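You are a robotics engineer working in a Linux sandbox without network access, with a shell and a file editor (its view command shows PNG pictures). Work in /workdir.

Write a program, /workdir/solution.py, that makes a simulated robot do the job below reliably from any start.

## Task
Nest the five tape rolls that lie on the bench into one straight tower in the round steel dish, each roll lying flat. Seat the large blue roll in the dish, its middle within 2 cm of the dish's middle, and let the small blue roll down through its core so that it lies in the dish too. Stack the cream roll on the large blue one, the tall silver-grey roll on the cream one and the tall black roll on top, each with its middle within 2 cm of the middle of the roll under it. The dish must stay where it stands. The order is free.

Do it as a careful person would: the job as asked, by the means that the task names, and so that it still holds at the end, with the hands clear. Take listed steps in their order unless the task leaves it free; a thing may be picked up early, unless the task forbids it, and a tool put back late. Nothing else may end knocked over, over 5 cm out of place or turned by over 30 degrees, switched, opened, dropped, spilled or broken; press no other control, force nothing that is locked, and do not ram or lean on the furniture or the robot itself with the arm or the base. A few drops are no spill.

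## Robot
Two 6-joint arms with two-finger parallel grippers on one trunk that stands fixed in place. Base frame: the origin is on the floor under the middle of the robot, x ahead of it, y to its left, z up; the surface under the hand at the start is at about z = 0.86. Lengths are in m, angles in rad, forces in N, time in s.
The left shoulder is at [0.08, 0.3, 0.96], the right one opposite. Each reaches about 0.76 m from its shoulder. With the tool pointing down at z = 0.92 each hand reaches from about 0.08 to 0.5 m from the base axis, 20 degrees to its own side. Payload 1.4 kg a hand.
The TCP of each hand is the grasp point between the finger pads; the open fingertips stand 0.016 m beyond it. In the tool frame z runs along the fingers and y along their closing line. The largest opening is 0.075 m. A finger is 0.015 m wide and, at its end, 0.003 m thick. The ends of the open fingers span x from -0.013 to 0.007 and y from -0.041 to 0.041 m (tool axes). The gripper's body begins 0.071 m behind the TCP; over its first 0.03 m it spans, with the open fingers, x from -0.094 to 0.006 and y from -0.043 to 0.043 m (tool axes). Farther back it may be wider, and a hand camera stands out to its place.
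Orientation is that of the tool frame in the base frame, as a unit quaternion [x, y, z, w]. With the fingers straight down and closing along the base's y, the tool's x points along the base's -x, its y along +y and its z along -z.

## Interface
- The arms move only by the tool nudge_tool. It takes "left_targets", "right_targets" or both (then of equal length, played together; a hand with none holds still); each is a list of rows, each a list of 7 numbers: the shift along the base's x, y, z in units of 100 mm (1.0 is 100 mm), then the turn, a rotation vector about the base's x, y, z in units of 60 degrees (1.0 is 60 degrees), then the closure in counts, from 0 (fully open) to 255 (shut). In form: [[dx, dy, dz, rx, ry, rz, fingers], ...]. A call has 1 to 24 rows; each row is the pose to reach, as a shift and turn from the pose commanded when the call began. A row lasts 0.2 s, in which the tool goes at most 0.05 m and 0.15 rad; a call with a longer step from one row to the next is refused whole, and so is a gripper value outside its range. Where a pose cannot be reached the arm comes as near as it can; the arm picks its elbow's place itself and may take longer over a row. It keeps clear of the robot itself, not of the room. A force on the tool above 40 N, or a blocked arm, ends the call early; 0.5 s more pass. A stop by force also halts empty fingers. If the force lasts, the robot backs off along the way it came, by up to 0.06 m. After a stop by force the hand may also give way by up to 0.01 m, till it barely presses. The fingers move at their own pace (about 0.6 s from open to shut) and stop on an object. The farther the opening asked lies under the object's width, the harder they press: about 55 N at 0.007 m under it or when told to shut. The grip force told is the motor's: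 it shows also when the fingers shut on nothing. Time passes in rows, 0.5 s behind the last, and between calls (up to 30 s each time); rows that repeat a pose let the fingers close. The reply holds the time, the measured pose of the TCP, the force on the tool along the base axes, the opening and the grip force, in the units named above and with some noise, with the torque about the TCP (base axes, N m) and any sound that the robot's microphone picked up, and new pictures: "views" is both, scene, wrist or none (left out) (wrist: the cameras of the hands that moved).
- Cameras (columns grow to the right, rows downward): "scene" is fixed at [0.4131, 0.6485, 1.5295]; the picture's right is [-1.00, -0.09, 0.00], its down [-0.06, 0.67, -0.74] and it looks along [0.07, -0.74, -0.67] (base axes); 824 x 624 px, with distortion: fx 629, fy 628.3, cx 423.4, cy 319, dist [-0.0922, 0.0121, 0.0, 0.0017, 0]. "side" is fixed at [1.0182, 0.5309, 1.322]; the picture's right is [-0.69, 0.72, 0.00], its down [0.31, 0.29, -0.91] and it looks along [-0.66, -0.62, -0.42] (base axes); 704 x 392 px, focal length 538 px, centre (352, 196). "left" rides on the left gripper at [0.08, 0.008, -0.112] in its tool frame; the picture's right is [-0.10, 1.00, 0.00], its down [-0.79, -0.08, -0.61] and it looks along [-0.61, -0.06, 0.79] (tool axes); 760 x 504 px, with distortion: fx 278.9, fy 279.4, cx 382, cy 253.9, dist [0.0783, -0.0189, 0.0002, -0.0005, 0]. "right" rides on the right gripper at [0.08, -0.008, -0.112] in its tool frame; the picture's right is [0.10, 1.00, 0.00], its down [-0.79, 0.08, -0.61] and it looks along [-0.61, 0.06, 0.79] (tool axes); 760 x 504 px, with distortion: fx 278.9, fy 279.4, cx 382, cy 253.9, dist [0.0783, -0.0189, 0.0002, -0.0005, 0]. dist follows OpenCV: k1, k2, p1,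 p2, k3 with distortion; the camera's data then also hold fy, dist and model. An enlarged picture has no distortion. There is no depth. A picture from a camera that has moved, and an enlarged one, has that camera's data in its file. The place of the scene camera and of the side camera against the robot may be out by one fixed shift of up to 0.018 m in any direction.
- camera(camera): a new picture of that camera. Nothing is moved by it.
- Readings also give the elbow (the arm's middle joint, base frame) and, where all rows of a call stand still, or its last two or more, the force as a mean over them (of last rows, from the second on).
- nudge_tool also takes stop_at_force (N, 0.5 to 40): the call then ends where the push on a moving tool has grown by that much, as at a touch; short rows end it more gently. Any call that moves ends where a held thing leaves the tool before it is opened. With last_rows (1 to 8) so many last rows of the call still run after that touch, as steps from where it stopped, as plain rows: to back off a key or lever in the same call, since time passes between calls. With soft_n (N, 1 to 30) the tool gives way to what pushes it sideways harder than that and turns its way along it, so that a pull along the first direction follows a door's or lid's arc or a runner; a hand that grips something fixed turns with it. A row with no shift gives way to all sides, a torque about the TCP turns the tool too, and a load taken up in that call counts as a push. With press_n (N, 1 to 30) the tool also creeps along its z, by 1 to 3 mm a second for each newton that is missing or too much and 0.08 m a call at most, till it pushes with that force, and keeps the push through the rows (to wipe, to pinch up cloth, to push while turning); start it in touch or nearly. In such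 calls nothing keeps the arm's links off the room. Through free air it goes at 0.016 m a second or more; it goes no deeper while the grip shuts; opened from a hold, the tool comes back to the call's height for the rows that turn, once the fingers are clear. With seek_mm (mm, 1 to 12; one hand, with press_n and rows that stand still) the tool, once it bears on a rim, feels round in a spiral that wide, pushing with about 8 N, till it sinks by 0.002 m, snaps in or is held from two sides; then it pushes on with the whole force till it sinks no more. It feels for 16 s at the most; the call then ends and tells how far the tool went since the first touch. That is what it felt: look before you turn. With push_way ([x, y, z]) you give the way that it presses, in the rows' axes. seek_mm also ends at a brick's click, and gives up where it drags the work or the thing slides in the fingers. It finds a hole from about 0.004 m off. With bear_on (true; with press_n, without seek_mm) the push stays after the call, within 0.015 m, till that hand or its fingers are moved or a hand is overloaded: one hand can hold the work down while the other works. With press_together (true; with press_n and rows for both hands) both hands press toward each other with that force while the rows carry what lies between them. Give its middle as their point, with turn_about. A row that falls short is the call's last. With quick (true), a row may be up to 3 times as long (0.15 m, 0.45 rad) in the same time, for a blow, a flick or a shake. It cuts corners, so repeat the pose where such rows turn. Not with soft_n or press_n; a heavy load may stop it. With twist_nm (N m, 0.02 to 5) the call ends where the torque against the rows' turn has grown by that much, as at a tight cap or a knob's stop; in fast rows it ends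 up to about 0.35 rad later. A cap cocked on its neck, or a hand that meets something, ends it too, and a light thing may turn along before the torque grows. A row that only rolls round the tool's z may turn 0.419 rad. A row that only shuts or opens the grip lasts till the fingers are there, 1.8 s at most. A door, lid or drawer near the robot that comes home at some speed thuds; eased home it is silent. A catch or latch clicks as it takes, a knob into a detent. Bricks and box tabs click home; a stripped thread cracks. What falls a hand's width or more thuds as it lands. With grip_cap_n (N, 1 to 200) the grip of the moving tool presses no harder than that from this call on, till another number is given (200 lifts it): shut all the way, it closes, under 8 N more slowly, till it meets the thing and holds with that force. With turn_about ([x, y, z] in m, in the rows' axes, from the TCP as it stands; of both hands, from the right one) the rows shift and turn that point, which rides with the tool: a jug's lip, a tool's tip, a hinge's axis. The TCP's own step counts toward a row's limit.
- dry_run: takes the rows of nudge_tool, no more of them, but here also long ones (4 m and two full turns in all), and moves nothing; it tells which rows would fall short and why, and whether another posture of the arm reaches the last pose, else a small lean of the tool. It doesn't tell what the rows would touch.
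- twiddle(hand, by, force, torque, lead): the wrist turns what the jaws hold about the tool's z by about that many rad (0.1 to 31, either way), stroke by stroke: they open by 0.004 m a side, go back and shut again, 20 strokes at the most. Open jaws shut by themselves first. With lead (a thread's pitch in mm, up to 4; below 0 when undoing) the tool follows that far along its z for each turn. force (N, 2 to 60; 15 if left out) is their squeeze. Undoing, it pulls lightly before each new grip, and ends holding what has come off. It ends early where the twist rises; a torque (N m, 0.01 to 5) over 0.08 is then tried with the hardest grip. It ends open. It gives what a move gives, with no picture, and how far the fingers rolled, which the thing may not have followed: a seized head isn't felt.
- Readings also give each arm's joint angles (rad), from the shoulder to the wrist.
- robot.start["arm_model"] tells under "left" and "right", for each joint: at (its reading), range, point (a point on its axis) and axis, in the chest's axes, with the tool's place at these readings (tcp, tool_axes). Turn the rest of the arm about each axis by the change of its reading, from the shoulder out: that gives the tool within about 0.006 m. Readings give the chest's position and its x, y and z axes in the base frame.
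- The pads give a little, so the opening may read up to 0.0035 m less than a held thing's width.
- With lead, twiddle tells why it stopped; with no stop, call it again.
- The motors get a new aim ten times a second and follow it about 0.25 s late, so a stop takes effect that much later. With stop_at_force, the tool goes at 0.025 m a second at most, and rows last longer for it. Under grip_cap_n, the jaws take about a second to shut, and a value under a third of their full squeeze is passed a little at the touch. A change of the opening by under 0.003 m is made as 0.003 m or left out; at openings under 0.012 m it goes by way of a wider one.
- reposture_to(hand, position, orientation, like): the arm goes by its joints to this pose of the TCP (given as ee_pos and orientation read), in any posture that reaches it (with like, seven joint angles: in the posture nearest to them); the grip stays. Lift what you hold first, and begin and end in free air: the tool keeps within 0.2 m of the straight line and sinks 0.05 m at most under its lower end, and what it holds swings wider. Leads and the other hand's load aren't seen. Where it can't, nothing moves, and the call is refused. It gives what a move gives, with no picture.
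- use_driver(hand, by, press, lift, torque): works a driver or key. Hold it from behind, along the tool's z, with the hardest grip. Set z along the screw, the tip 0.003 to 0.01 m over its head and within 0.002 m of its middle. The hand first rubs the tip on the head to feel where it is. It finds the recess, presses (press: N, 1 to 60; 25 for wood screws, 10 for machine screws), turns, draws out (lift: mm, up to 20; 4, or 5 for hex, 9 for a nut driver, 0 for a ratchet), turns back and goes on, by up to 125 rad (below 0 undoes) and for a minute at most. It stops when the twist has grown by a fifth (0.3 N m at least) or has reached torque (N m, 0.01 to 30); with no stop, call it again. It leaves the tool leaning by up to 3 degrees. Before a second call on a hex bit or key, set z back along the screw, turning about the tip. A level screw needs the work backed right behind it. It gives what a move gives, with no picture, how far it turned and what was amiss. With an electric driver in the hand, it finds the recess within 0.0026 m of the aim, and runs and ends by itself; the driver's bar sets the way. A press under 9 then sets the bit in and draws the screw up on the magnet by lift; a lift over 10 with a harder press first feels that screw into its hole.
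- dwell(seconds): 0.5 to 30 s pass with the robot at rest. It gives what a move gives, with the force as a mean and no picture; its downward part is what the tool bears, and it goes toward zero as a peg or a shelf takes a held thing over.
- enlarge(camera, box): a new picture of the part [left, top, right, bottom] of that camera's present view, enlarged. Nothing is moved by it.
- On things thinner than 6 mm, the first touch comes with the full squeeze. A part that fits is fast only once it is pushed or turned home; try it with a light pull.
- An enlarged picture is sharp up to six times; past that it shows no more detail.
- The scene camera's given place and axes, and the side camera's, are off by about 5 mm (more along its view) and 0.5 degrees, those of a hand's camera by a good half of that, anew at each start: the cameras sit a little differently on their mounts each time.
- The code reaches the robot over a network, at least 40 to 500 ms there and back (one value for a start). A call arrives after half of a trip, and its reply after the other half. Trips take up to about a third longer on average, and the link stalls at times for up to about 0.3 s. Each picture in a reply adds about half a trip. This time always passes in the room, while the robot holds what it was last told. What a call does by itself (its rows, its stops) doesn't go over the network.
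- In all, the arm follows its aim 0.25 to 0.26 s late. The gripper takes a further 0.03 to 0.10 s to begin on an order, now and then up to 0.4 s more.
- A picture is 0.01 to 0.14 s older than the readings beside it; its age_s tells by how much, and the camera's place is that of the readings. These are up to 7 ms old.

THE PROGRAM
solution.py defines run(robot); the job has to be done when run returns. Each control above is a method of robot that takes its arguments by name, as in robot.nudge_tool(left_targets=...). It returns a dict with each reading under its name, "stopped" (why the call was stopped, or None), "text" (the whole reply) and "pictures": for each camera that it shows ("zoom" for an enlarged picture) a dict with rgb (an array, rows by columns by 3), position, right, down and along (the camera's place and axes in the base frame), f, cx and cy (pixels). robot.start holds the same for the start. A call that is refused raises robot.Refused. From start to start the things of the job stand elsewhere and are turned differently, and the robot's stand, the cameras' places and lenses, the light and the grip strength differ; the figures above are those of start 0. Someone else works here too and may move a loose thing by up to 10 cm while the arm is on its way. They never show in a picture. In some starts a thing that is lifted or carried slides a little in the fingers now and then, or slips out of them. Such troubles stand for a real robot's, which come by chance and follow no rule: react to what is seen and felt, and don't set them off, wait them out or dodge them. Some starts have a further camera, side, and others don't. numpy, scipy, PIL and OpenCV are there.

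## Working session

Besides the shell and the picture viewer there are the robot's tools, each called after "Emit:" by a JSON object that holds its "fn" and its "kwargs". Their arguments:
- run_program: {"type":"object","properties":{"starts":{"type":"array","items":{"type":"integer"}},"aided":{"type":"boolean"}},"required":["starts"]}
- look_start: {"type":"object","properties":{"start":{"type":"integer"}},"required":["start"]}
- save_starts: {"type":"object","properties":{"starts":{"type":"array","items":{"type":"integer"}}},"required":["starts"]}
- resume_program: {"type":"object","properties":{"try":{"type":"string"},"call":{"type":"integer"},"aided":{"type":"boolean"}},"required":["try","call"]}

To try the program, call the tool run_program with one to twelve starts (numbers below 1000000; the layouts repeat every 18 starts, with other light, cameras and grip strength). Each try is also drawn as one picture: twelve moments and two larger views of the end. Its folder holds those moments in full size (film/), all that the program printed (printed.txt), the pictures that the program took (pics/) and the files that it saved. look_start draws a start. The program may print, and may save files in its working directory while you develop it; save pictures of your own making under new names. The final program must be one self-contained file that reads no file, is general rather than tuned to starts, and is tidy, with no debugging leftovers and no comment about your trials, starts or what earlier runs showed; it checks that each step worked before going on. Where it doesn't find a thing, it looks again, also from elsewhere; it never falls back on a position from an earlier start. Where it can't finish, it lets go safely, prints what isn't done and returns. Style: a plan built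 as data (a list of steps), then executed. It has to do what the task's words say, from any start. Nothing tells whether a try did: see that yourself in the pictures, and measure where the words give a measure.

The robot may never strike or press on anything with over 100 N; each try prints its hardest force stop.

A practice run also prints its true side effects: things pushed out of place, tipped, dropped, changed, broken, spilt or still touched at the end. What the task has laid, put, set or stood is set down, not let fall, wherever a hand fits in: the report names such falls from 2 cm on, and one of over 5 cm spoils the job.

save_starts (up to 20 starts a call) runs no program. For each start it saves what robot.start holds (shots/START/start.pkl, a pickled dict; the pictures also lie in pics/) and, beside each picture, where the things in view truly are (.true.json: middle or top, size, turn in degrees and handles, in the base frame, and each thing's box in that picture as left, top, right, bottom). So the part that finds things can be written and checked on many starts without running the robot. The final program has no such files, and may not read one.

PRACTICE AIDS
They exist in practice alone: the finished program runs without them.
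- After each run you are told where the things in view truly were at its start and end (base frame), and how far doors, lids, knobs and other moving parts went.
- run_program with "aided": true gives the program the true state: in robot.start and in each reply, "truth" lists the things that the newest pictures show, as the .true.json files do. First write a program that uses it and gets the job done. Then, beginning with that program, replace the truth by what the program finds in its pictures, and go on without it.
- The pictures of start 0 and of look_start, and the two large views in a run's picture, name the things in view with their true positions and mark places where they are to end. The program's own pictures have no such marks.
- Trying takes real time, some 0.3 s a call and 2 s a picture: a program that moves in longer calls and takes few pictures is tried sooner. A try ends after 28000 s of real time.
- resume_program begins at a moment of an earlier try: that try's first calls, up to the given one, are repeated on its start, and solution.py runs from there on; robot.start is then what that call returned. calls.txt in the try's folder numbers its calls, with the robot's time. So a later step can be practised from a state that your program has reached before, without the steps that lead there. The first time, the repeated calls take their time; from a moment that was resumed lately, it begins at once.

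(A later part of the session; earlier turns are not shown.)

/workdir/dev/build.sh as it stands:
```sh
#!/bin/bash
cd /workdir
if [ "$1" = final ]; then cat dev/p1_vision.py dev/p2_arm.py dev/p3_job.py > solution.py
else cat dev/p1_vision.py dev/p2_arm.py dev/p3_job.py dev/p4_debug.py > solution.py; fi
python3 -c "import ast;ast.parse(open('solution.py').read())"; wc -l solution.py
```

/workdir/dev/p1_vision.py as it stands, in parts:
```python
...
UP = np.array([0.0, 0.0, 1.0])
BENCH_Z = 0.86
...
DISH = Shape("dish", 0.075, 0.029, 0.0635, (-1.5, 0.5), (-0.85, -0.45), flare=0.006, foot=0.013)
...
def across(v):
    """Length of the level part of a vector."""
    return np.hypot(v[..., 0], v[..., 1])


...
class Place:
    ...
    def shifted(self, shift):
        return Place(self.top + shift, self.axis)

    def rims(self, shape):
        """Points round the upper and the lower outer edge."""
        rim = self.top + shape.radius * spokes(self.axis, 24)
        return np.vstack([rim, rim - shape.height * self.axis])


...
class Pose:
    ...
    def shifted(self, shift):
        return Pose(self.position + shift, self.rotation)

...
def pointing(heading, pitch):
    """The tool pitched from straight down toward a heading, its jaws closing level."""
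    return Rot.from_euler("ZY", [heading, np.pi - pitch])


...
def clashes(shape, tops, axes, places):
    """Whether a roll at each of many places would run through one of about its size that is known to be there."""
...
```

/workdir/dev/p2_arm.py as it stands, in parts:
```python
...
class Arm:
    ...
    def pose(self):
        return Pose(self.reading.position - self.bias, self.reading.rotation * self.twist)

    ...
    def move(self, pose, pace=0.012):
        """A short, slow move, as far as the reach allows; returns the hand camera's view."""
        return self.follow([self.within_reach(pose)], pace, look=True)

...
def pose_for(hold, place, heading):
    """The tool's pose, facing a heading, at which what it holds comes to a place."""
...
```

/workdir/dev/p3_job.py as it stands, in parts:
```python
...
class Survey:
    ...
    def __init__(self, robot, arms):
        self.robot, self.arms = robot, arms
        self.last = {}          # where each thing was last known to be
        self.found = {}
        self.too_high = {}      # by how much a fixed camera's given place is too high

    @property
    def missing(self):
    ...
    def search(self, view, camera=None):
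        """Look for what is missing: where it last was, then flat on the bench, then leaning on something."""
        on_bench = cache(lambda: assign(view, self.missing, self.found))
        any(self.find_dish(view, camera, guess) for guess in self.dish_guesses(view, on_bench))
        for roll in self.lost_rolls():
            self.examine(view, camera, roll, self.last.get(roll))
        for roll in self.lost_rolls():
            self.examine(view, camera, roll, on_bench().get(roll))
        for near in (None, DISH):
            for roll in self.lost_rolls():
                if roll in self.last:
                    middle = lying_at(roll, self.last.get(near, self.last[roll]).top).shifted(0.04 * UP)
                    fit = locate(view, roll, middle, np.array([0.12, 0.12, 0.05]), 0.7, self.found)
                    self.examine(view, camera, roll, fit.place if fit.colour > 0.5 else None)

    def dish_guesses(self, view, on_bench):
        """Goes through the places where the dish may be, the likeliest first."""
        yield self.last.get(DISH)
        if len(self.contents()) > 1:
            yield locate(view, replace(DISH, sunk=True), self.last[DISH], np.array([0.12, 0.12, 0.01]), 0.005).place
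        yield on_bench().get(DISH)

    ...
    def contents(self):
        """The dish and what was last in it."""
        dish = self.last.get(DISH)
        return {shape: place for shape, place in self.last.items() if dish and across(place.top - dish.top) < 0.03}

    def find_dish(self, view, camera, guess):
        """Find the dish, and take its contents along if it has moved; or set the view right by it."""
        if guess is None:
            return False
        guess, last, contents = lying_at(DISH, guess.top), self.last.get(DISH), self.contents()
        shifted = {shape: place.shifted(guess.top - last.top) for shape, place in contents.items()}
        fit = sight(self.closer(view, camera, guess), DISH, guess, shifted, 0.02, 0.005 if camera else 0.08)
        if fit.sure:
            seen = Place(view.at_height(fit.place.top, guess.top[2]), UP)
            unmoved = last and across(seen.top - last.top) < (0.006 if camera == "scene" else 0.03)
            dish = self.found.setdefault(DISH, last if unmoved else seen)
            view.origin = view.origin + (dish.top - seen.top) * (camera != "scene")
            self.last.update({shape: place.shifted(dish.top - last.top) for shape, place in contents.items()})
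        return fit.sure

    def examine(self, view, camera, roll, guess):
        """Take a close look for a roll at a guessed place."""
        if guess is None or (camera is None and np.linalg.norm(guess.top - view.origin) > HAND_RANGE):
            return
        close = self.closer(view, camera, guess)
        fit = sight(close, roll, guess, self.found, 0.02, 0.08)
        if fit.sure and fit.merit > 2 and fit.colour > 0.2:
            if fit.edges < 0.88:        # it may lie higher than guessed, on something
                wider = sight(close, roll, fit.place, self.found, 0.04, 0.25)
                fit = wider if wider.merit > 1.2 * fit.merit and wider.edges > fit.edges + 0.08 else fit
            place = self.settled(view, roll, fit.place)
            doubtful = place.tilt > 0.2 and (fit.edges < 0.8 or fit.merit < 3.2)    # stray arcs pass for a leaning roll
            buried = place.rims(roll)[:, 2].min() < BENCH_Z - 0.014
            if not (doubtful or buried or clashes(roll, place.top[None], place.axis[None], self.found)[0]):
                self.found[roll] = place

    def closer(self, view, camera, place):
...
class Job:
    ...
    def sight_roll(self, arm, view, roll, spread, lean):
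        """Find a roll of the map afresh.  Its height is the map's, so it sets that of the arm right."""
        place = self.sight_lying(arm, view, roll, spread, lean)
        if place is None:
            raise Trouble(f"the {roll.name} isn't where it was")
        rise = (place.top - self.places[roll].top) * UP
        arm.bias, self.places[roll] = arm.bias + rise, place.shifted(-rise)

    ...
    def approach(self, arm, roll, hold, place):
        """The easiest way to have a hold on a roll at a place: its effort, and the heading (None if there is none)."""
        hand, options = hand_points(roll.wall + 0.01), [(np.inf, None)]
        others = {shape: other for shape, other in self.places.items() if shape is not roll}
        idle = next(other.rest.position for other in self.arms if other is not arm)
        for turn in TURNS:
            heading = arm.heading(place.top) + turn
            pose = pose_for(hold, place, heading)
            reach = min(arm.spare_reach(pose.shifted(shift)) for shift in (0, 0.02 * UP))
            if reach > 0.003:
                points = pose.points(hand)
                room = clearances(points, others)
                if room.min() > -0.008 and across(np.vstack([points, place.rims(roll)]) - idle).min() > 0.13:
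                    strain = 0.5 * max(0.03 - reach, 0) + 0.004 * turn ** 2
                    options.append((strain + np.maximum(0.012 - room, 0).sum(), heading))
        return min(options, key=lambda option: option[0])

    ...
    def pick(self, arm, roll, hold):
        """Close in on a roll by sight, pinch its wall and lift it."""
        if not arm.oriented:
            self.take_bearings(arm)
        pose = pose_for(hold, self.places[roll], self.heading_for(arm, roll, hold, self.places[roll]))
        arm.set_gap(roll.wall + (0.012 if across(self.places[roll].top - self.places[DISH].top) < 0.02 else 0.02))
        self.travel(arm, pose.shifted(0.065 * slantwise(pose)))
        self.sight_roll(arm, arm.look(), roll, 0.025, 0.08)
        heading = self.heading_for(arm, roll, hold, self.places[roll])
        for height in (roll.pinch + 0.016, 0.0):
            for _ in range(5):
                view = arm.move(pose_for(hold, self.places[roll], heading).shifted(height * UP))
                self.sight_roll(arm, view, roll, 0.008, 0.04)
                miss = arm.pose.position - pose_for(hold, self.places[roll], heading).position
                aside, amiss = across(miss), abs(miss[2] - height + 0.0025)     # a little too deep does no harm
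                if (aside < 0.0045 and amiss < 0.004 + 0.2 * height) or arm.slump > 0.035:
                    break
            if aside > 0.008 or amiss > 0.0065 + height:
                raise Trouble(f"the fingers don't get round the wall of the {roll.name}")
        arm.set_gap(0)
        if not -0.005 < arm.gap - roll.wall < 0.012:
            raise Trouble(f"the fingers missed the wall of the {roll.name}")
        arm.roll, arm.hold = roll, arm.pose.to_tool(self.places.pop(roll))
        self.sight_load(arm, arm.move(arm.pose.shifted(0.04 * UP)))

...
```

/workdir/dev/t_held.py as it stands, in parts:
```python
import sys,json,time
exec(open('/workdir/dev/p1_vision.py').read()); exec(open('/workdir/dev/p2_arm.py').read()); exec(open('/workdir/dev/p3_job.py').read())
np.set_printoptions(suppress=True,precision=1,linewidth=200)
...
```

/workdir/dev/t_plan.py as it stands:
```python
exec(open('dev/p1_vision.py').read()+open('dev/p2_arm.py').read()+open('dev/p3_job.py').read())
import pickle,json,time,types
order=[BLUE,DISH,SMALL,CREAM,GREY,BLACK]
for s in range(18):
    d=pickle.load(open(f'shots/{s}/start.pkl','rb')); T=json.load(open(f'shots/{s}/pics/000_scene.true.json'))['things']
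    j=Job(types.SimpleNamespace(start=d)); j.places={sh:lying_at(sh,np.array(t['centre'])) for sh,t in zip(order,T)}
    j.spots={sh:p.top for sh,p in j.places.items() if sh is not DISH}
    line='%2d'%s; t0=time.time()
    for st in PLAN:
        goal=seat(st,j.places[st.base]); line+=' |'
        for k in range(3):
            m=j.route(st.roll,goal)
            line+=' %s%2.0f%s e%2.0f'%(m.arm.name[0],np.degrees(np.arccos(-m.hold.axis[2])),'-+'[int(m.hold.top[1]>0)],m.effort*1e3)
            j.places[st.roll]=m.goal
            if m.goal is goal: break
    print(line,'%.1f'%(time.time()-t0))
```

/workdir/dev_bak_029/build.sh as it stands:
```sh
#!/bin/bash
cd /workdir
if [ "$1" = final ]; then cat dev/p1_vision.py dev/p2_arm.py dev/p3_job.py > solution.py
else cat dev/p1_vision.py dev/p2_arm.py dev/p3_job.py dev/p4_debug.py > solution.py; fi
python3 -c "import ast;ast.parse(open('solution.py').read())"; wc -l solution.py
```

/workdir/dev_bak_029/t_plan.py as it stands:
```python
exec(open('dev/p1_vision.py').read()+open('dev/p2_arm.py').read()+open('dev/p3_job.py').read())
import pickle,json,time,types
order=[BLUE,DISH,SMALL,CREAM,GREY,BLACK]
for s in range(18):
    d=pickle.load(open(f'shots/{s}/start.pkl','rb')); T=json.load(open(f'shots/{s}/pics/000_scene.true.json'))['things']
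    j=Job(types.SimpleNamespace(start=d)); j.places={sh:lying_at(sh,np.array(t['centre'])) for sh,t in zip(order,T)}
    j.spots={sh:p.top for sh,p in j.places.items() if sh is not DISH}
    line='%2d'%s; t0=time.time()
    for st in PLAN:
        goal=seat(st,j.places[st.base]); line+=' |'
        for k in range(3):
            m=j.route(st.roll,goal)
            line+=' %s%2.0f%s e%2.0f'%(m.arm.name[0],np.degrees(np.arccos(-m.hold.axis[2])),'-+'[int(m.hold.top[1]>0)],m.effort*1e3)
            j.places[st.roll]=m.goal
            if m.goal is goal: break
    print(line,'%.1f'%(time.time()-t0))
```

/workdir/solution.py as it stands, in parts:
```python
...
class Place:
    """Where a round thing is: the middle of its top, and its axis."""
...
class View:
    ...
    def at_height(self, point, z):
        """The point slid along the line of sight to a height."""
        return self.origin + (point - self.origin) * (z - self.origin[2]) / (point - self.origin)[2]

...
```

View /tmp/m.png

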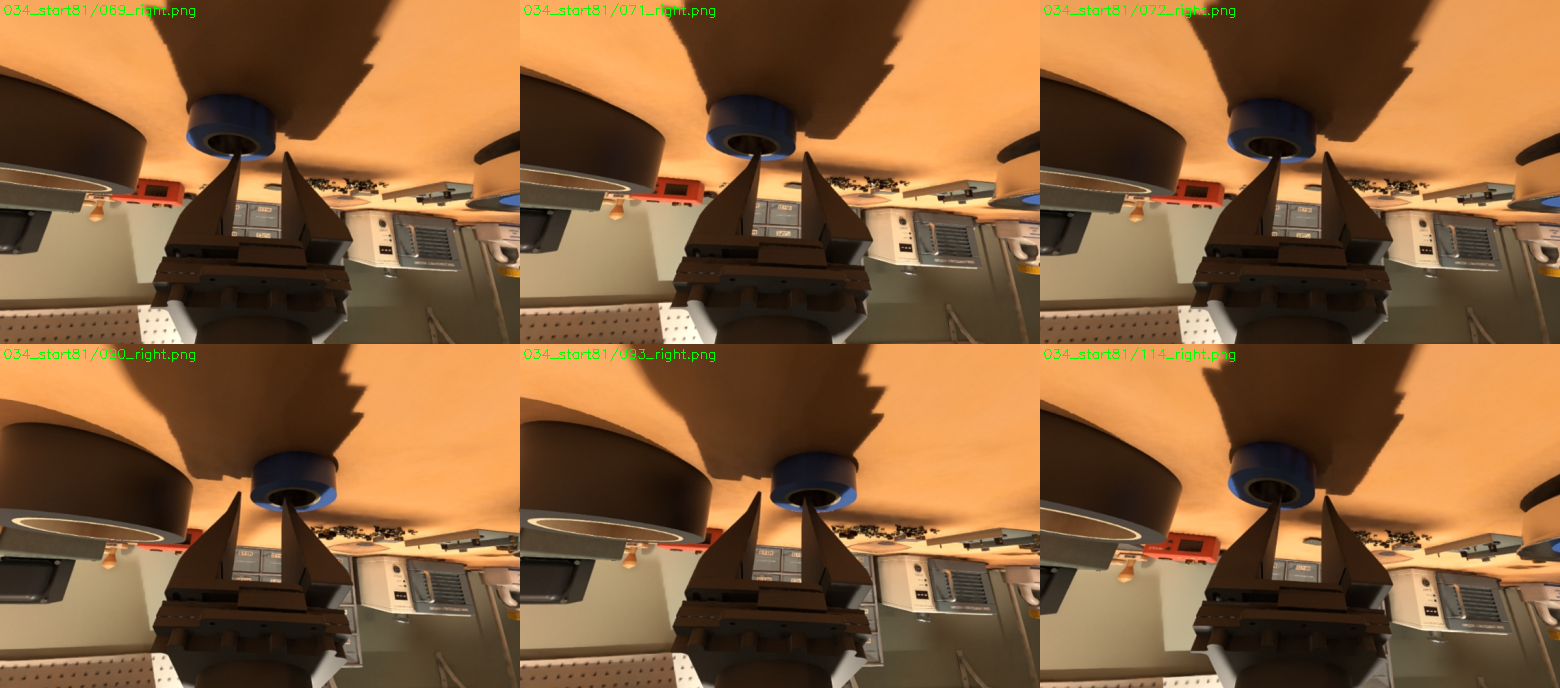

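```bash
cd /workdir && cp -r dev dev_bak_035 && python3 - <<'E'
p='dev/p3_job.py'; s=open(p).read()
def rep(a,b):
    global s
    assert s.count(a)==1,(s.count(a),a); s=s.replace(a,b)
rep('''        for height in (roll.pinch + 0.016, 0.0):
            for _ in range(5):
                view = arm.move(pose_for(hold, self.places[roll], heading).shifted(height * UP))
                self.sight_roll(arm, view, roll, 0.008, 0.04)
                miss = arm.pose.position - pose_for(hold, self.places[roll], heading).position
                aside, amiss = across(miss), abs(miss[2] - height + 0.0025)     # a little too deep does no harm
''','''        short = 0.004 * pointing(heading, 0).apply([1, 0, 0])       # the slanting tips enter nearest the far wall
        for height in (roll.pinch + 0.02, roll.pinch + 0.007, 0.0):
            offset = height * UP + short * (height > 0)
            for _ in range(5):
                view = arm.move(pose_for(hold, self.places[roll], heading).shifted(offset))
                self.sight_roll(arm, view, roll, 0.008, 0.04)
                miss = arm.pose.position - offset - pose_for(hold, self.places[roll], heading).position
                aside, amiss = across(miss), abs(miss[2] + 0.0025)      # a little too deep does no harm
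''')
rep('''        self.too_high = {}      # by how much a fixed camera's given place is too high
''','''        self.too_high = {}      # by how much a fixed camera's given place is too high
        self.shows_dish = False     # of the present view; only then can it tell how straight the tower is
''')
rep('''        any(self.find_dish(view, camera, guess) for guess in self.dish_guesses(view, on_bench))
''','''        self.shows_dish = any(self.find_dish(view, camera, guess) for guess in self.dish_guesses(view, on_bench))
''')
rep('''        yield self.last.get(DISH)
''','''        yield self.found.get(DISH, self.last.get(DISH))
''')
rep('''            view.origin = view.origin + (dish.top - seen.top) * (camera != "scene")
''','''            if camera != "scene" or across(dish.top - seen.top) > 0.006:
                view.origin = view.origin + dish.top - seen.top
''')
rep('''            buried = place.rims(roll)[:, 2].min() < BENCH_Z - 0.014
            if not (doubtful or buried or clashes(roll, place.top[None], place.axis[None], self.found)[0]):
''','''            buried = place.rims(roll)[:, 2].min() < BENCH_Z - 0.014
            adrift = not self.shows_dish and DISH in self.last and across(place.top - self.last[DISH].top) < 0.05
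            if not (doubtful or buried or adrift or clashes(roll, place.top[None], place.axis[None], self.found)[0]):
''')
open(p,'w').write(s)
E
python3 - <<'E'
from scipy.spatial.transform import Rotation as R
import numpy as np
print(R.from_euler("ZY",[0.3,np.pi]).apply([1,0,0]))
E
sed -n '/    def search(self/,/    def closer/p' dev/p3_job.py
```

```text
[-9.55336489e-01 -2.95520207e-01 -1.22464680e-16]
    def search(self, view, camera=None):
        """Look for what is missing: where it last was, then flat on the bench, then leaning on something."""
        on_bench = cache(lambda: assign(view, self.missing, self.found))
        self.shows_dish = any(self.find_dish(view, camera, guess) for guess in self.dish_guesses(view, on_bench))
        for roll in self.lost_rolls():
            self.examine(view, camera, roll, self.last.get(roll))
        for roll in self.lost_rolls():
            self.examine(view, camera, roll, on_bench().get(roll))
        for near in (None, DISH):
            for roll in self.lost_rolls():
                if roll in self.last:
                    middle = lying_at(roll, self.last.get(near, self.last[roll]).top).shifted(0.04 * UP)
                    fit = locate(view, roll, middle, np.array([0.12, 0.12, 0.05]), 0.7, self.found)
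                    self.examine(view, camera, roll, fit.place if fit.colour > 0.5 else None)

    def dish_guesses(self, view, on_bench):
        """Goes through the places where the dish may be, the likeliest first."""
        yield self.found.get(DISH, self.last.get(DISH))
        if len(self.contents()) > 1:
            yield locate(view, replace(DISH, sunk=True), self.last[DISH], np.array([0.12, 0.12, 0.01]), 0.005).place
        yield on_bench().get(DISH)

    def lost_rolls(self):
        """Goes through the missing rolls, from the highest down; one that is covered counts as found."""
        rolls = [shape for shape in self.missing if shape is not DISH]
        for roll in sorted(rolls, key=lambda roll: -self.last[roll].top[2] if roll in self.last else 0):
            if roll not in self.found:
                yield roll
            for other, place in self.contents().items():
                if other is not DISH and covering(other, place, self.found):
                    self.found.setdefault(other, place)

    def contents(self):
        """The dish and what was last in it."""
        dish = self.last.get(DISH)
        return {shape: place for shape, place in self.last.items() if dish and across(place.top - dish.top) < 0.03}

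    def find_dish(self, view, camera, guess):
        """Find the dish, and take its contents along if it has moved; or set the view right by it."""
        if guess is None:
            return False
        guess, last, contents = lying_at(DISH, guess.top), self.last.get(DISH), self.contents()
        shifted = {shape: place.shifted(guess.top - last.top) for shape, place in contents.items()}
        fit = sight(self.closer(view, camera, guess), DISH, guess, shifted, 0.02, 0.005 if camera else 0.08)
        if fit.sure:
            seen = Place(view.at_height(fit.place.top, guess.top[2]), UP)
            unmoved = last and across(seen.top - last.top) < (0.006 if camera == "scene" else 0.03)
            dish = self.found.setdefault(DISH, last if unmoved else seen)
            if camera != "scene" or across(dish.top - seen.top) > 0.006:
                view.origin = view.origin + dish.top - seen.top
            self.last.update({shape: place.shifted(dish.top - last.top) for shape, place in contents.items()})
        return fit.sure

    def examine(self, view, camera, roll, guess):
        """Take a close look for a roll at a guessed place."""
        if guess is None or (camera is None and np.linalg.norm(guess.top - view.origin) > HAND_RANGE):
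            return
        close = self.closer(view, camera, guess)
        fit = sight(close, roll, guess, self.found, 0.02, 0.08)
        if fit.sure and fit.merit > 2 and fit.colour > 0.2:
            if fit.edges < 0.88:        # it may lie higher than guessed, on something
                wider = sight(close, roll, fit.place, self.found, 0.04, 0.25)
                fit = wider if wider.merit > 1.2 * fit.merit and wider.edges > fit.edges + 0.08 else fit
            place = self.settled(view, roll, fit.place)
            doubtful = place.tilt > 0.2 and (fit.edges < 0.8 or fit.merit < 3.2)    # stray arcs pass for a leaning roll
            buried = place.rims(roll)[:, 2].min() < BENCH_Z - 0.014
            adrift = not self.shows_dish and DISH in self.last and across(place.top - self.last[DISH].top) < 0.05
            if not (doubtful or buried or adrift or clashes(roll, place.top[None], place.axis[None], self.found)[0]):
                self.found[roll] = place

    def closer(self, view, camera, place):
```

```bash
cd /workdir && python3 - <<'E'
p='dev/p3_job.py'; s=open(p).read()
def rep(a,b):
    global s
    assert s.count(a)==1,(s.count(a),a); s=s.replace(a,b)
rep('''        if len(self.contents()) > 1:
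''','''        if len(self.contents()) > 1 and DISH not in self.found:
''')
rep('''        if fit.sure:
            seen = Place(view.at_height(fit.place.top, guess.top[2]), UP)
            unmoved = last and across(seen.top - last.top) < (0.006 if camera == "scene" else 0.03)
            dish = self.found.setdefault(DISH, last if unmoved else seen)
            if camera != "scene" or across(dish.top - seen.top) > 0.006:
                view.origin = view.origin + dish.top - seen.top
            self.last.update({shape: place.shifted(dish.top - last.top) for shape, place in contents.items()})
        return fit.sure
''','''        seen = Place(view.at_height(fit.place.top, guess.top[2]), UP)
        moved = across(seen.top - last.top) if last else 0
        if not fit.sure or (moved > 0.03 and fit.merit < 1):
            return False
        dish = self.found.setdefault(DISH, last if last and moved < (0.006 if camera == "scene" else 0.03) else seen)
        if camera != "scene" or across(dish.top - seen.top) > 0.006:
            view.origin = view.origin + dish.top - seen.top
        self.last.update({shape: place.shifted(dish.top - last.top) for shape, place in contents.items()})
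        return True
''')
rep('''strain = 0.5 * max(0.03 - reach, 0) + 0.004 * turn ** 2''','''strain = 0.5 * max(0.03 - reach, 0) + max(0.015 - reach, 0) + 0.004 * turn ** 2''')
open(p,'w').write(s)
E
awk 'length>120{print FILENAME":"FNR}' dev/p[123]_*.py; python3 dev/t_plan.py; dev/build.sh; echo "ROUNDS = 14" >> solution.py
```

```text
 0 | r40+ e16 | r45+ e22 | l30- e12 | l30- e 1 | r50+ e 7 4.0
 1 | l30- e14 | l50+ e23 | l30+ e12 | l30- e 1 | r30- e 0 l30- e 1 4.5
 2 | l35+ e16 | r45+ e22 | l30- e12 | l35- e 2 | r50+ e 7 2.7
 3 | r45+ e18 | r45- e22 | l30- e12 | l40- e 3 | r55- e14 3.2
 4 | r30+ e14 | r30+ e21 | l30- e12 | l30- e 0 | r35- e 2 5.4
 5 | r35+ e15 | r45- e22 | l35+ e13 | l40- e 2 | r45- e 6 3.2
 6 | l35- e16 | l30+ e21 | l30+ e12 | l30- e 1 | r30- e 0 l40- e 2 4.1
 7 | r30- e14 | r30- e21 | l30- e12 | l35- e 2 | r45- e 3 2.7
 8 | r30- e14 | r35+ e22 | l30- e12 | l35- e 2 | r40- e 3 2.6
 9 | r30+ e14 | r30- e21 | l30+ e12 | l30- e 0 | r45- e 3 2.9
10 | l45+ e18 | r50- e23 | l30+ e12 | l30- e 0 | r45- e 4 l45- e 5 5.1
11 | r30- e14 | r45+ e22 | l40- e14 | l45- e 3 | r40- e 3 4.1
12 | r30- e14 | r35- e22 | l30+ e12 | l30- e 0 | r35- e 2 4.5
13 | r30- e14 | r30+ e21 | l30+ e12 | l30- e 0 | r35- e 2 3.3
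14 | r45- e21 | r50- e23 | l30- e12 | l40- e 3 | r55- e22 3.9
15 | r30+ e14 | r50+ e23 | l30+ e12 | l30- e 0 | r50- e 6 3.5
16 | r30- e14 | r30+ e21 | l30+ e12 | l30- e 0 | r35- e 2 3.6
17 | r30+ e14 | r45- e22 | l30- e12 | l30- e 1 | r40- e 2 3.6
1316 solution.py
```

Emit:
{"fn": "run_program", "kwargs": {"starts": [88,81,86,67], "aided": true}}

```text
start 88: the program ran to its end; ended at 2329 s after 766 calls; force stops 0; side effects: none; picture: runs/036_start88/film.png
truly, at the start (base frame, m): masking tape middle [0.403, -0.253, 0.872], turned 57.0 degrees; screw dish middle [0.413, 0.069, 0.881], turned -17.0 degrees; insulating tape middle [0.483, -0.085, 0.869], turned -2.0 degrees; masking tape middle [0.4, 0.229, 0.872], turned -90.0 degrees; duct tape middle [0.478, 0.393, 0.884], turned -61.0 degrees; duct tape middle [0.568, -0.261, 0.884], turned -39.0 degrees; sponge middle [0.61, 0.38, 0.876]; brass gear middle [0.63, 0.24, 0.866], turned -90.0 degrees; nylon pinion middle [0.66, 0.175, 0.866], turned -90.0 degrees; 3 x 10 mm flange screw middle [0.635, -0.123, 0.863], turned 41.0 degrees; stripped tape transport middle [0.615, 0.1, 0.868], turned -87.0 degrees; 3 x 8 mm tapping screw middle [0.644, -0.13, 0.862], turned -37.0 degrees; push rivet middle [0.624, -0.094, 0.863], turned -37.0 degrees; 3 x 8 mm tapping screw middle [0.617, -0.084, 0.862], turned 15.0 degrees; 2.5 x 4 mm tapping screw middle [0.624, -0.09, 0.863], turned -90.0 degrees; 3 x 8 mm flange screw middle [0.624, -0.082, 0.863], turned 158.0 degrees
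truly, at the end (base frame, m): masking tape middle [0.41, 0.065, 0.886], turned 101.0 degrees; screw dish middle [0.413, 0.069, 0.881], turned -17.0 degrees; insulating tape middle [0.416, 0.068, 0.883], turned 23.0 degrees; masking tape middle [0.415, 0.062, 0.911], turned -115.0 degrees; duct tape middle [0.478, 0.393, 0.884], turned -61.0 degrees; duct tape middle [0.568, -0.261, 0.884], turned -39.0 degrees; drive pulley middle [0.6, 0.185, 0.867], turned -90.0 degrees; sponge middle [0.61, 0.38, 0.876]; brass gear middle [0.63, 0.24, 0.866], turned -90.0 degrees; wire basket middle [0.435, 0.64, 0.897], turned -90.0 degrees; felt oil applicator middle [0.38, -0.66, 0.886], turned -90.0 degrees; drip tray middle [0.435, 0.64, 0.868], turned -90.0 degrees; stripped tape transport middle [0.615, 0.1, 0.868], turned -87.0 degrees; nylon pinion middle [0.66, 0.175, 0.866], turned -90.0 degrees; 3 x 10 mm flange screw middle [0.635, -0.123, 0.863], turned 41.0 degrees; 3 x 8 mm tapping screw middle [0.617, -0.084, 0.862], turned 15.0 degrees
truly, parts that move: input selector turns from -55 (shut) to 55 (open) degrees: -55 at the start, -55 to -55 on the way, -55 at the end; bath start key slides from 0 (shut) to 2 (open) mm: -0 at the start, -0 to -0 on the way, -0 at the end; bath lid turns from 0 (shut) to 100 (open) degrees: -0 at the start, -0 to -0 on the way, -0 at the end; dryer door turns from 0 (shut) to 110 (open) degrees: 0 at the start, 0 to 0 on the way, 0 at the end; test key slides from 0 (shut) to 2 (open) mm: -0 at the start, -0 to -0 on the way, -0 at the end
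Setback: the large blue roll is nowhere to be seen.
Setback: the large blue roll is nowhere to be seen.
Setback: the large blue roll is nowhere to be seen.
Not done: the large blue roll isn't seated in the dish.
Not done: the small blue roll isn't seated in the large blue roll.
Not done: the cream roll isn't seated on the large blue roll.
Not done: the silver-grey roll isn't seated on the cream roll.
Not done: the black roll isn't seated on the silver-grey roll.

start 81: the program ran to its end; ended at 388 s after 183 calls; force stops 0; side effects: none; picture: runs/036_start81/film.png
truly, at the start (base frame, m): masking tape middle [0.395, -0.149, 0.872], turned 174.0 degrees; screw dish middle [0.495, 0.034, 0.881], turned 86.0 degrees; insulating tape middle [0.546, -0.22, 0.869], turned 146.0 degrees; masking tape middle [0.473, 0.23, 0.872], turned -89.0 degrees; duct tape middle [0.48, 0.38, 0.884], turned 127.0 degrees; duct tape middle [0.597, -0.354, 0.884], turned 59.0 degrees; 3 x 10 mm flange screw middle [0.685, -0.123, 0.863], turned 41.0 degrees; push rivet middle [0.674, -0.094, 0.863], turned -37.0 degrees; 3 x 8 mm tapping screw middle [0.667, -0.084, 0.862], turned 15.0 degrees; 2.5 x 4 mm tapping screw middle [0.681, -0.099, 0.863], turned -90.0 degrees; input selector middle [0.675, -0.52, 0.891], turned to -55.0 degrees (shut -55.0, open 55.0); 3 x 8 mm flange screw middle [0.674, -0.082, 0.863], turned 158.0 degrees; 3 x 8 mm tapping screw middle [0.652, -0.055, 0.862], turned -12.0 degrees; thin panel nut middle [0.689, -0.098, 0.861], turned -72.0 degrees; felt oil applicator middle [0.43, -0.66, 0.886], turned -90.0 degrees; 3 x 4 mm tapping screw middle [0.672, -0.071, 0.863], turned -90.0 degrees
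truly, at the end (base frame, m): masking tape middle [0.491, 0.038, 0.886], turned -167.0 degrees; screw dish middle [0.495, 0.034, 0.881], turned 85.0 degrees; insulating tape middle [0.494, 0.037, 0.883], turned 179.0 degrees; masking tape middle [0.491, 0.035, 0.911], turned -97.0 degrees; duct tape middle [0.495, 0.034, 0.948], turned 104.0 degrees; duct tape middle [0.495, 0.035, 0.996], turned 108.0 degrees; felt oil applicator middle [0.43, -0.66, 0.886], turned -90.0 degrees; wire basket middle [0.485, 0.64, 0.897], turned -90.0 degrees; drip tray middle [0.485, 0.64, 0.868], turned -90.0 degrees; sponge middle [0.66, 0.38, 0.876]; drive pulley middle [0.65, 0.185, 0.867], turned -90.0 degrees
truly, parts that move: input selector turns from -55 (shut) to 55 (open) degrees: -55 at the start, -55 to -55 on the way, -55 at the end; bath start key slides from 0 (shut) to 2 (open) mm: -0 at the start, -0 to -0 on the way, -0 at the end; bath timer turns from -45 (shut) to 45 (open) degrees: 0 at the start, 0 to 0 on the way, 0 at the end; bath lid turns from 0 (shut) to 100 (open) degrees: -0 at the start, -0 to -0 on the way, -0 at the end; outer nylon roller turns from 0 (shut) to 360 (open) degrees: 0 at the start, 0 to 0 on the way, 0 at the end; test key slides from 0 (shut) to 2 (open) mm: -0 at the start, -0 to -0 on the way, -0 at the end
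Setback: the large blue roll isn't where it was.
The tower stands in the dish.

start 86: the program ran to its end; ended at 412 s after 186 calls; force stops 0; side effects: none; picture: runs/036_start86/film.png
truly, at the start (base frame, m): masking tape middle [0.523, -0.142, 0.872], turned -132.0 degrees; screw dish middle [0.564, 0.087, 0.881], turned 41.0 degrees; insulating tape middle [0.693, -0.155, 0.869], turned -63.0 degrees; masking tape middle [0.508, 0.271, 0.872], turned 7.0 degrees; duct tape middle [0.66, 0.33, 0.884], turned -90.0 degrees; duct tape middle [0.713, -0.306, 0.884], turned -147.0 degrees; drive pulley middle [0.75, 0.185, 0.867], turned -90.0 degrees; sponge middle [0.76, 0.38, 0.876]; felt oil applicator middle [0.53, -0.66, 0.886], turned -90.0 degrees; brass gear middle [0.78, 0.24, 0.866], turned -90.0 degrees; wire basket middle [0.585, 0.64, 0.897], turned -90.0 degrees; drip tray middle [0.585, 0.64, 0.868], turned -90.0 degrees; stripped tape transport middle [0.765, 0.1, 0.868], turned -87.0 degrees; 3 x 10 mm flange screw middle [0.785, -0.123, 0.863], turned 41.0 degrees; 3 x 8 mm tapping screw middle [0.767, -0.084, 0.862], turned 15.0 degrees; push rivet middle [0.774, -0.094, 0.863], turned -37.0 degrees
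truly, at the end (base frame, m): masking tape middle [0.563, 0.092, 0.886], turned -125.0 degrees; screw dish middle [0.564, 0.087, 0.881], turned 41.0 degrees; insulating tape middle [0.571, 0.091, 0.883], turned -31.0 degrees; masking tape middle [0.566, 0.088, 0.911], turned -15.0 degrees; duct tape middle [0.568, 0.084, 0.948], turned -110.0 degrees; duct tape middle [0.568, 0.087, 0.996], turned -98.0 degrees
truly, parts that move: input selector turns from -55 (shut) to 55 (open) degrees: -55 at the start, -55 to -55 on the way, -55 at the end; joint cross turns from -40 (shut) to 40 (open) degrees: -30.9 at the start, -30.9 to -30.9 on the way, -30.9 at the end; joint yoke turns from -40 (shut) to 40 (open) degrees: 2.2 at the start, 2.2 to 2.2 on the way, 2.2 at the end; outer nylon roller turns from 0 (shut) to 360 (open) degrees: 0 at the start, 0 to 0 on the way, 0 at the end; bath lid turns from 0 (shut) to 100 (open) degrees: -0 at the start, -0 to -0 on the way, -0 at the end; bath timer turns from -45 (shut) to 45 (open) degrees: 0 at the start, 0 to 0 on the way, 0 at the end; bath start key slides from 0 (shut) to 2 (open) mm: -0 at the start, -0 to -0 on the way, -0 at the end
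Setback: the large blue roll isn't where it was.
The tower stands in the dish.

start 67: the program ran to its end; ended at 572 s after 231 calls; force stops 0; side effects: none; picture: runs/036_start67/film.png
truly, at the start (base frame, m): masking tape middle [0.459, -0.126, 0.872], turned -86.0 degrees; screw dish middle [0.411, 0.07, 0.881], turned -3.0 degrees; insulating tape middle [0.594, -0.195, 0.869], turned -72.0 degrees; masking tape middle [0.36, 0.24, 0.872], turned 8.0 degrees; duct tape middle [0.438, 0.394, 0.884], turned 157.0 degrees; duct tape middle [0.565, -0.37, 0.884], turned 169.0 degrees; sponge middle [0.61, 0.38, 0.876]; brass gear middle [0.63, 0.24, 0.866], turned -90.0 degrees; drive pulley middle [0.6, 0.185, 0.867], turned -90.0 degrees; nylon pinion middle [0.66, 0.175, 0.866], turned -90.0 degrees; stripped tape transport middle [0.615, 0.1, 0.868], turned -87.0 degrees; bath start key middle [0.598, 0.565, 0.901], slid to -0.0 (shut 0.0, open 0.002); push rivet middle [0.624, -0.094, 0.863], turned -37.0 degrees; 2.5 x 4 mm tapping screw middle [0.631, -0.099, 0.863], turned -90.0 degrees; 3 x 8 mm tapping screw middle [0.617, -0.084, 0.862], turned 15.0 degrees; 2.5 x 4 mm tapping screw middle [0.624, -0.09, 0.863], turned -90.0 degrees
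truly, at the end (base frame, m): masking tape middle [0.409, 0.073, 0.886], turned -60.0 degrees; screw dish middle [0.411, 0.07, 0.881], turned -3.0 degrees; masking tape middle [0.411, 0.073, 0.911], turned -11.0 degrees; duct tape middle [0.411, 0.072, 0.948], turned 114.0 degrees; duct tape middle [0.414, 0.074, 0.996], turned -132.0 degrees; drive pulley middle [0.6, 0.185, 0.867], turned -90.0 degrees; sponge middle [0.61, 0.38, 0.876]; brass gear middle [0.63, 0.24, 0.866], turned -90.0 degrees; wire basket middle [0.435, 0.64, 0.897], turned -90.0 degrees; drip tray middle [0.435, 0.64, 0.868], turned -90.0 degrees; felt oil applicator middle [0.38, -0.66, 0.886], turned -90.0 degrees; stripped tape transport middle [0.615, 0.1, 0.868], turned -87.0 degrees; nylon pinion middle [0.66, 0.175, 0.866], turned -90.0 degrees; 3 x 10 mm flange screw middle [0.635, -0.123, 0.863], turned 41.0 degrees; bath start key middle [0.598, 0.565, 0.901], slid to -0.0 (shut 0.0, open 0.002); 3 x 8 mm tapping screw middle [0.617, -0.084, 0.862], turned 15.0 degrees
truly, parts that move: bath start key slides from 0 (shut) to 2 (open) mm: -0 at the start, -0 to -0 on the way, -0 at the end; input selector turns from -55 (shut) to 55 (open) degrees: -55 at the start, -55 to -55 on the way, -55 at the end; bath timer turns from -45 (shut) to 45 (open) degrees: 0 at the start, 0 to 0 on the way, 0 at the end; bath lid turns from 0 (shut) to 100 (open) degrees: -0 at the start, -0 to -0 on the way, -0 at the end; test key slides from 0 (shut) to 2 (open) mm: -0 at the start, -0 to -0 on the way, -0 at the end; outer nylon roller turns from 0 (shut) to 360 (open) degrees: 0 at the start, 0 to 0 on the way, 0 at the end
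The tower stands in the dish.
```

```bash
cd /workdir && cp final_v3.py.txt solution.py && grep -n -- "-> {\|-> [lr]\|TROUBLE\|bias" runs/036_start88/log.txt | cut -c1-200; echo; awk '/ SURVEY/{n++} n==4' runs/036_start88/log.txt | grep "cream.*OK\|dish\|move . [0-9][0-9]\|move . [7-9]" | cut -c1-140 | head -60
```

```text
15:16    -> {'large': '[385 -240 885]', 'small': '[464 -75 879]', 'silve': '[460 394 908]', 'black': '[547 -245 908]', 'cream': '[393 227 885]', 'dish': '[405 68 902]'}
17:16    -> right pitch 30 hold [-3 -46 3] effort [14] to [405 68 898]
23:18    -> bias [9 11 6] twist [-2.3  1.7  1.1]
86:59    -> {'dish': '[394 76 902]', 'silve': '[460 394 908]', 'black': '[547 -245 908]', 'large': '[396 73 898]', 'small': '[464 -75 879]', 'cream': '[382 238 885]'}
88:59    -> left pitch 30 hold [-2 23 7] effort [21] to [396 73 892]
94:61    -> bias [14 -17 7] twist [ 1.6  3.6 -0.7]
169:106    -> {'black': '[547 -245 908]', 'silve': '[460 394 908]', 'cream': '[382 232 885]', 'dish': '[394 76 902]', 'large': '[392 71 898]', 'small': '[397 76 892]'}
171:106    -> left pitch 30 hold [-3 -46 3] effort [7] to [392 71 923]
577:303    -> {'silve': '[460 394 908]', 'black': '[547 -245 908]', 'cream': '[463 -53 885]', 'dish': '[394 76 902]'}
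578:303 TROUBLE the large blue roll is nowhere to be seen
899:459    -> {'dish': '[394 76 902]', 'silve': '[460 394 908]', 'black': '[547 -245 908]', 'cream': '[461 -56 885]'}
900:459 TROUBLE the large blue roll is nowhere to be seen
1256:630    -> {'silve': '[460 394 908]', 'black': '[547 -245 908]', 'cream': '[460 -55 885]', 'dish': '[394 76 902]'}
1257:630 TROUBLE the large blue roll is nowhere to be seen
1505:766    -> {'dish': '[394 76 902]', 'silve': '[460 394 908]', 'black': '[547 -245 908]', 'cream': '[460 -54 885]', 'small': '[418 -2 890]'}

133   fit#88 dish* e0.51 c0.8 m0.1 NO d [0 -1 -1] ax [ 0. -0.] err [-19 5 -1] T[413 69 902] t0
133   fit#89 dish* e0.66 c1.0 m0.6 NO d [-3 -9 -0] ax [-0. -0.] err [-22 -2 -0] T[413 69 902] t0
134   fit#90 dish* e0.00 c0.0 m-0.0 NO d [0 0 0] ax [0. 0.] err [-22 -2 0] T[413 69 902] t0
139   fit#96 cream e0.68 c1.0 m1.1 OK d [16 -1 -2] ax [ 39.9 -40.7] err [-3 9 -0] T[415 62 924] t0
147   fit#108 dish* e0.85 c0.8 m0.3 NO d [6 -1 3] ax [ 0. -0.] err [-13 6 3] T[413 69 902] t0
147   fit#109 dish* e0.81 c1.0 m0.6 NO d [27 -88 0] ax [ 0. -0.] err [8 -81 0] T[413 69 902] t0
148   fit#110 dish* e0.75 c0.7 m0.6 NO d [14 22 -21] ax [-0.1  0.1] err [22 -59 -21] T[413 69 902] t0
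149   fit#111 cream e0.89 c1.0 m2.9 OK d [4 3 6] ax [-0.1 -0.2] err [-15 13 5] T[415 62 924] t0
152   fit#114 cream e0.83 c1.0 m3.0 OK d [-1 2 1] ax [-1.   0.9] err [48 -108 -10] T[410 65 898] t0
152   fit#115 cream e0.83 c1.0 m2.8 OK d [-10 14 5] ax [-1.3  0.9] err [33 -91 -30] T[415 62 924] t0
153   move l 13 ask [51 -162 82] got [49 -159 82] z1070 F4 gap 32.0/147  
155   fit#120 dish* e0.95 c0.8 m1.5 OK d [4 -8 -12] ax [ 0. -0.] err [-15 -1 -12] T[413 69 902] t0
161   fit#129 dish* e0.86 c0.8 m0.4 NO d [11 -9 -0] ax [-0. -0.] err [-8 -3 -0] T[413 69 902] t0
166   fit#140 dish* e0.91 c0.8 m1.6 OK d [1 -3 -7] ax [-0.4  0. ] err [-18 4 -7] T[413 69 902] t0
169   fit#149 dish* e0.95 c0.8 m1.6 OK d [4 -8 -12] ax [ 0. -0.] err [-15 -1 -12] T[413 69 902] t0
175   fit#158 dish* e0.86 c0.8 m0.4 NO d [11 -9 -0] ax [-0. -0.] err [-8 -3 -0] T[413 69 902] t0
178   fit#165 dish* e0.93 c0.9 m1.7 OK d [1 -4 -7] ax [-0.5  0.1] err [-18 3 -7] T[413 69 902] t0
181   fit#174 dish* e0.95 c0.8 m1.6 OK d [4 -8 -12] ax [ 0. -0.] err [-15 -1 -12] T[413 69 902] t0
187   fit#185 dish* e0.85 c0.8 m0.4 NO d [11 -9 -0] ax [-0. -0.] err [-8 -3 -0] T[413 69 902] t0
192   fit#196 dish* e0.92 c0.9 m1.7 OK d [2 -2 -7] ax [-0.7  0. ] err [-17 5 -7] T[413 69 902] t0
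193   move l 16 ask [9 224 -0] got [8 221 -1] z1070 F3 gap 32.0/147  
195   fit#205 dish* e0.00 c0.0 m-0.0 NO d [0 0 0] ax [0. 0.] err [-19 7 0] T[413 69 902] t0
201   fit#214 dish* e0.86 c0.8 m0.4 NO d [11 -9 -0] ax [-0. -0.] err [-8 -3 -0] T[413 69 902] t0
206   fit#225 dish* e0.93 c0.7 m1.2 OK d [-8 9 -12] ax [-0.6  0.2] err [-27 16 -12] T[413 69 902] t0
207   move l 12 ask [158 -25 -0] got [158 -20 1] z1072 F5 gap 32.0/147  
209   fit#236 dish* e0.00 c0.0 m-0.0 NO d [0 0 0] ax [0. 0.] err [-19 7 0] T[413 69 902] t0
215   fit#245 dish* e0.85 c0.8 m0.4 NO d [11 -10 -0] ax [-0. -0.] err [-8 -3 -0] T[413 69 902] t0
220   fit#256 dish* e0.00 c0.0 m-0.0 NO d [0 0 0] ax [0. 0.] err [-19 7 0] T[413 69 902] t0
221   move l 14 ask [2 -189 -2] got [2 -189 -0] z1072 F9 gap 32.0/147  
223   fit#264 dish* e0.95 c0.8 m1.0 OK d [4 -7 -10] ax [ 0. -0.] err [-15 -1 -10] T[413 69 902] t0
229   fit#273 dish* e0.85 c0.8 m0.4 NO d [11 -9 -0] ax [-0. -0.] err [-8 -3 -0] T[413 69 902] t0
233   fit#281 dish* e0.00 c0.0 m-0.0 NO d [-1 3 -3] ax [ 0.2 -0.4] err [-20 9 -3] T[413 69 902] t0
234   move l 13 ask [-168 10 -1] got [-167 8 -6] z1066 F4 gap 32.0/147  
236   fit#290 dish* e0.96 c0.8 m1.5 OK d [4 -8 -11] ax [ 0. -0.] err [-15 -1 -11] T[413 69 902] t0
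242   fit#299 dish* e0.85 c0.8 m0.4 NO d [11 -10 -0] ax [-0. -0.] err [-8 -3 -0] T[413 69 902] t0
246   fit#307 dish* e0.92 c0.8 m1.6 OK d [1 -2 -7] ax [-0.7  0.1] err [-18 4 -7] T[413 69 902] t0
247   move l 12 ask [-55 146 -85] got [-53 146 -84] z982 F2 gap 32.0/147  
248   move r 9 ask [58 -60 93] got [54 -60 92] z1069 F3 gap 31.6/148  
250   fit#316 dish* e0.58 c0.8 m0.2 NO d [0 -2 -2] ax [-0. -0.] err [-19 5 -2] T[413 69 902] t0
257   fit#326 dish* e0.85 c0.8 m0.3 NO d [6 -1 3] ax [ 0. -0.] err [-13 6 3] T[413 69 902] t0
260   fit#333 dish* e0.00 c0.0 m-0.0 NO d [0 0 0] ax [0. 0.] err [-19 7 0] T[413 69 902] t0
261   move r 13 ask [161 28 1] got [159 27 3] z1072 F5 gap 31.6/148  
263   fit#338 dish* e0.60 c0.8 m0.2 NO d [1 -3 -3] ax [ 0. -0.] err [-18 4 -3] T[413 69 902] t0
271   fit#349 dish* e0.88 c0.8 m0.3 NO d [6 -1 3] ax [ 0. -0.] err [-13 6 3] T[413 69 902] t0
275   fit#357 dish* e0.00 c0.0 m-0.0 NO d [0 0 0] ax [0. 0.] err [-19 7 0] T[413 69 902] t0
276   move r 14 ask [4 185 -2] got [6 184 -2] z1071 F7 gap 31.6/148  
278   fit#366 dish* e0.62 c0.9 m0.3 NO d [1 -2 -2] ax [-0. -0.] err [-18 5 -2] T[413 69 902] t0
285   fit#376 dish* e0.86 c0.8 m0.3 NO d [6 -1 3] ax [ 0. -0.] err [-13 6 3] T[413 69 902] t0
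288   fit#383 dish* e0.79 c1.0 m0.9 OK d [14 -4 -10] ax [3.8 2.2] err [-5 2 -10] T[413 69 902] t0
289   move r 13 ask [-170 -8 -1] got [-168 -7 -5] z1067 F4 gap 31.6/148  
291   fit#394 dish* e0.60 c0.9 m0.3 NO d [1 -2 -2] ax [-0. -0.] err [-18 5 -2] T[413 69 902] t0
299   fit#405 dish* e0.85 c0.8 m0.3 NO d [7 -1 3] ax [ 0. -0.] err [-13 6 3] T[413 69 902] t0
302   fit#412 dish* e0.83 c0.8 m0.8 OK d [13 -13 -10] ax [-1.4  1.3] err [-6 -6 -10] T[413 69 902] t0
303   move r 12 ask [-56 -146 -85] got [-55 -146 -84] z982 F3 gap 31.6/148  
303    -> {'silve': '[460 394 908]', 'black': '[547 -245 908]', 'cream': '[463 -53 885]', 'dish': '[394 76 902]'}
```

```bash
cd /workdir && for s in 81 86; do grep -B7 TROUBLE runs/036_start$s/log.txt | cut -c1-160; echo; done
```

```text
13    -> bias [-16 -7 -6] twist [-0. -1.  0.]
14   move l 5 ask [0 0 0] got [1 -1 0] z971 F3 gap 38.1/126  
15   move l 14 ask [-20 -190 -27] got [-17 -192 -23] z948 F7 gap 38.1/126  
16   move l 6 ask [0 0 0] got [0 -0 0] z948 F7 gap 38.1/126  
16   fit#8 large e0.87 c1.0 m7.5 OK d [1 6 3] ax [ 0.2 -0.8] err [18 9 4] T[395 -149 884] t0
17   move l 6 ask [6 1 -28] got [4 -1 -24] z924 F2 gap 38.1/126  
17   fit#9 large e0.00 c0.0 m-0.0 NO d [0 0 0] ax [0. 0.] err [-30 78 1] T[443 -219 884] t0
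17 TROUBLE the large blue roll isn't where it was

14   move r 6 ask [0 0 0] got [0 0 0] z975 F6 gap 75.0/0  
14   fit#7 dish e0.77 c1.0 m2.0 OK d [-9 3 -5] ax [-0.1  0.5] err [-1 -3 -5] T[564 87 902] t0
14    -> bias [-9 4 -5] twist [-0.4 -0.2  0.2]
15   move r 5 ask [0 0 0] got [1 1 1] z976 F7 gap 37.9/126  
16   move r 15 ask [36 -204 -35] got [37 -201 -41] z934 F4 gap 37.9/126  
17   move r 6 ask [0 0 0] got [0 -0 0] z934 F3 gap 37.9/126  
17   fit#8 large e0.00 c0.0 m-0.0 NO d [0 0 0] ax [0. 0.] err [-7 45 1] T[540 -193 884] t0
17 TROUBLE the large blue roll isn't where it was
```

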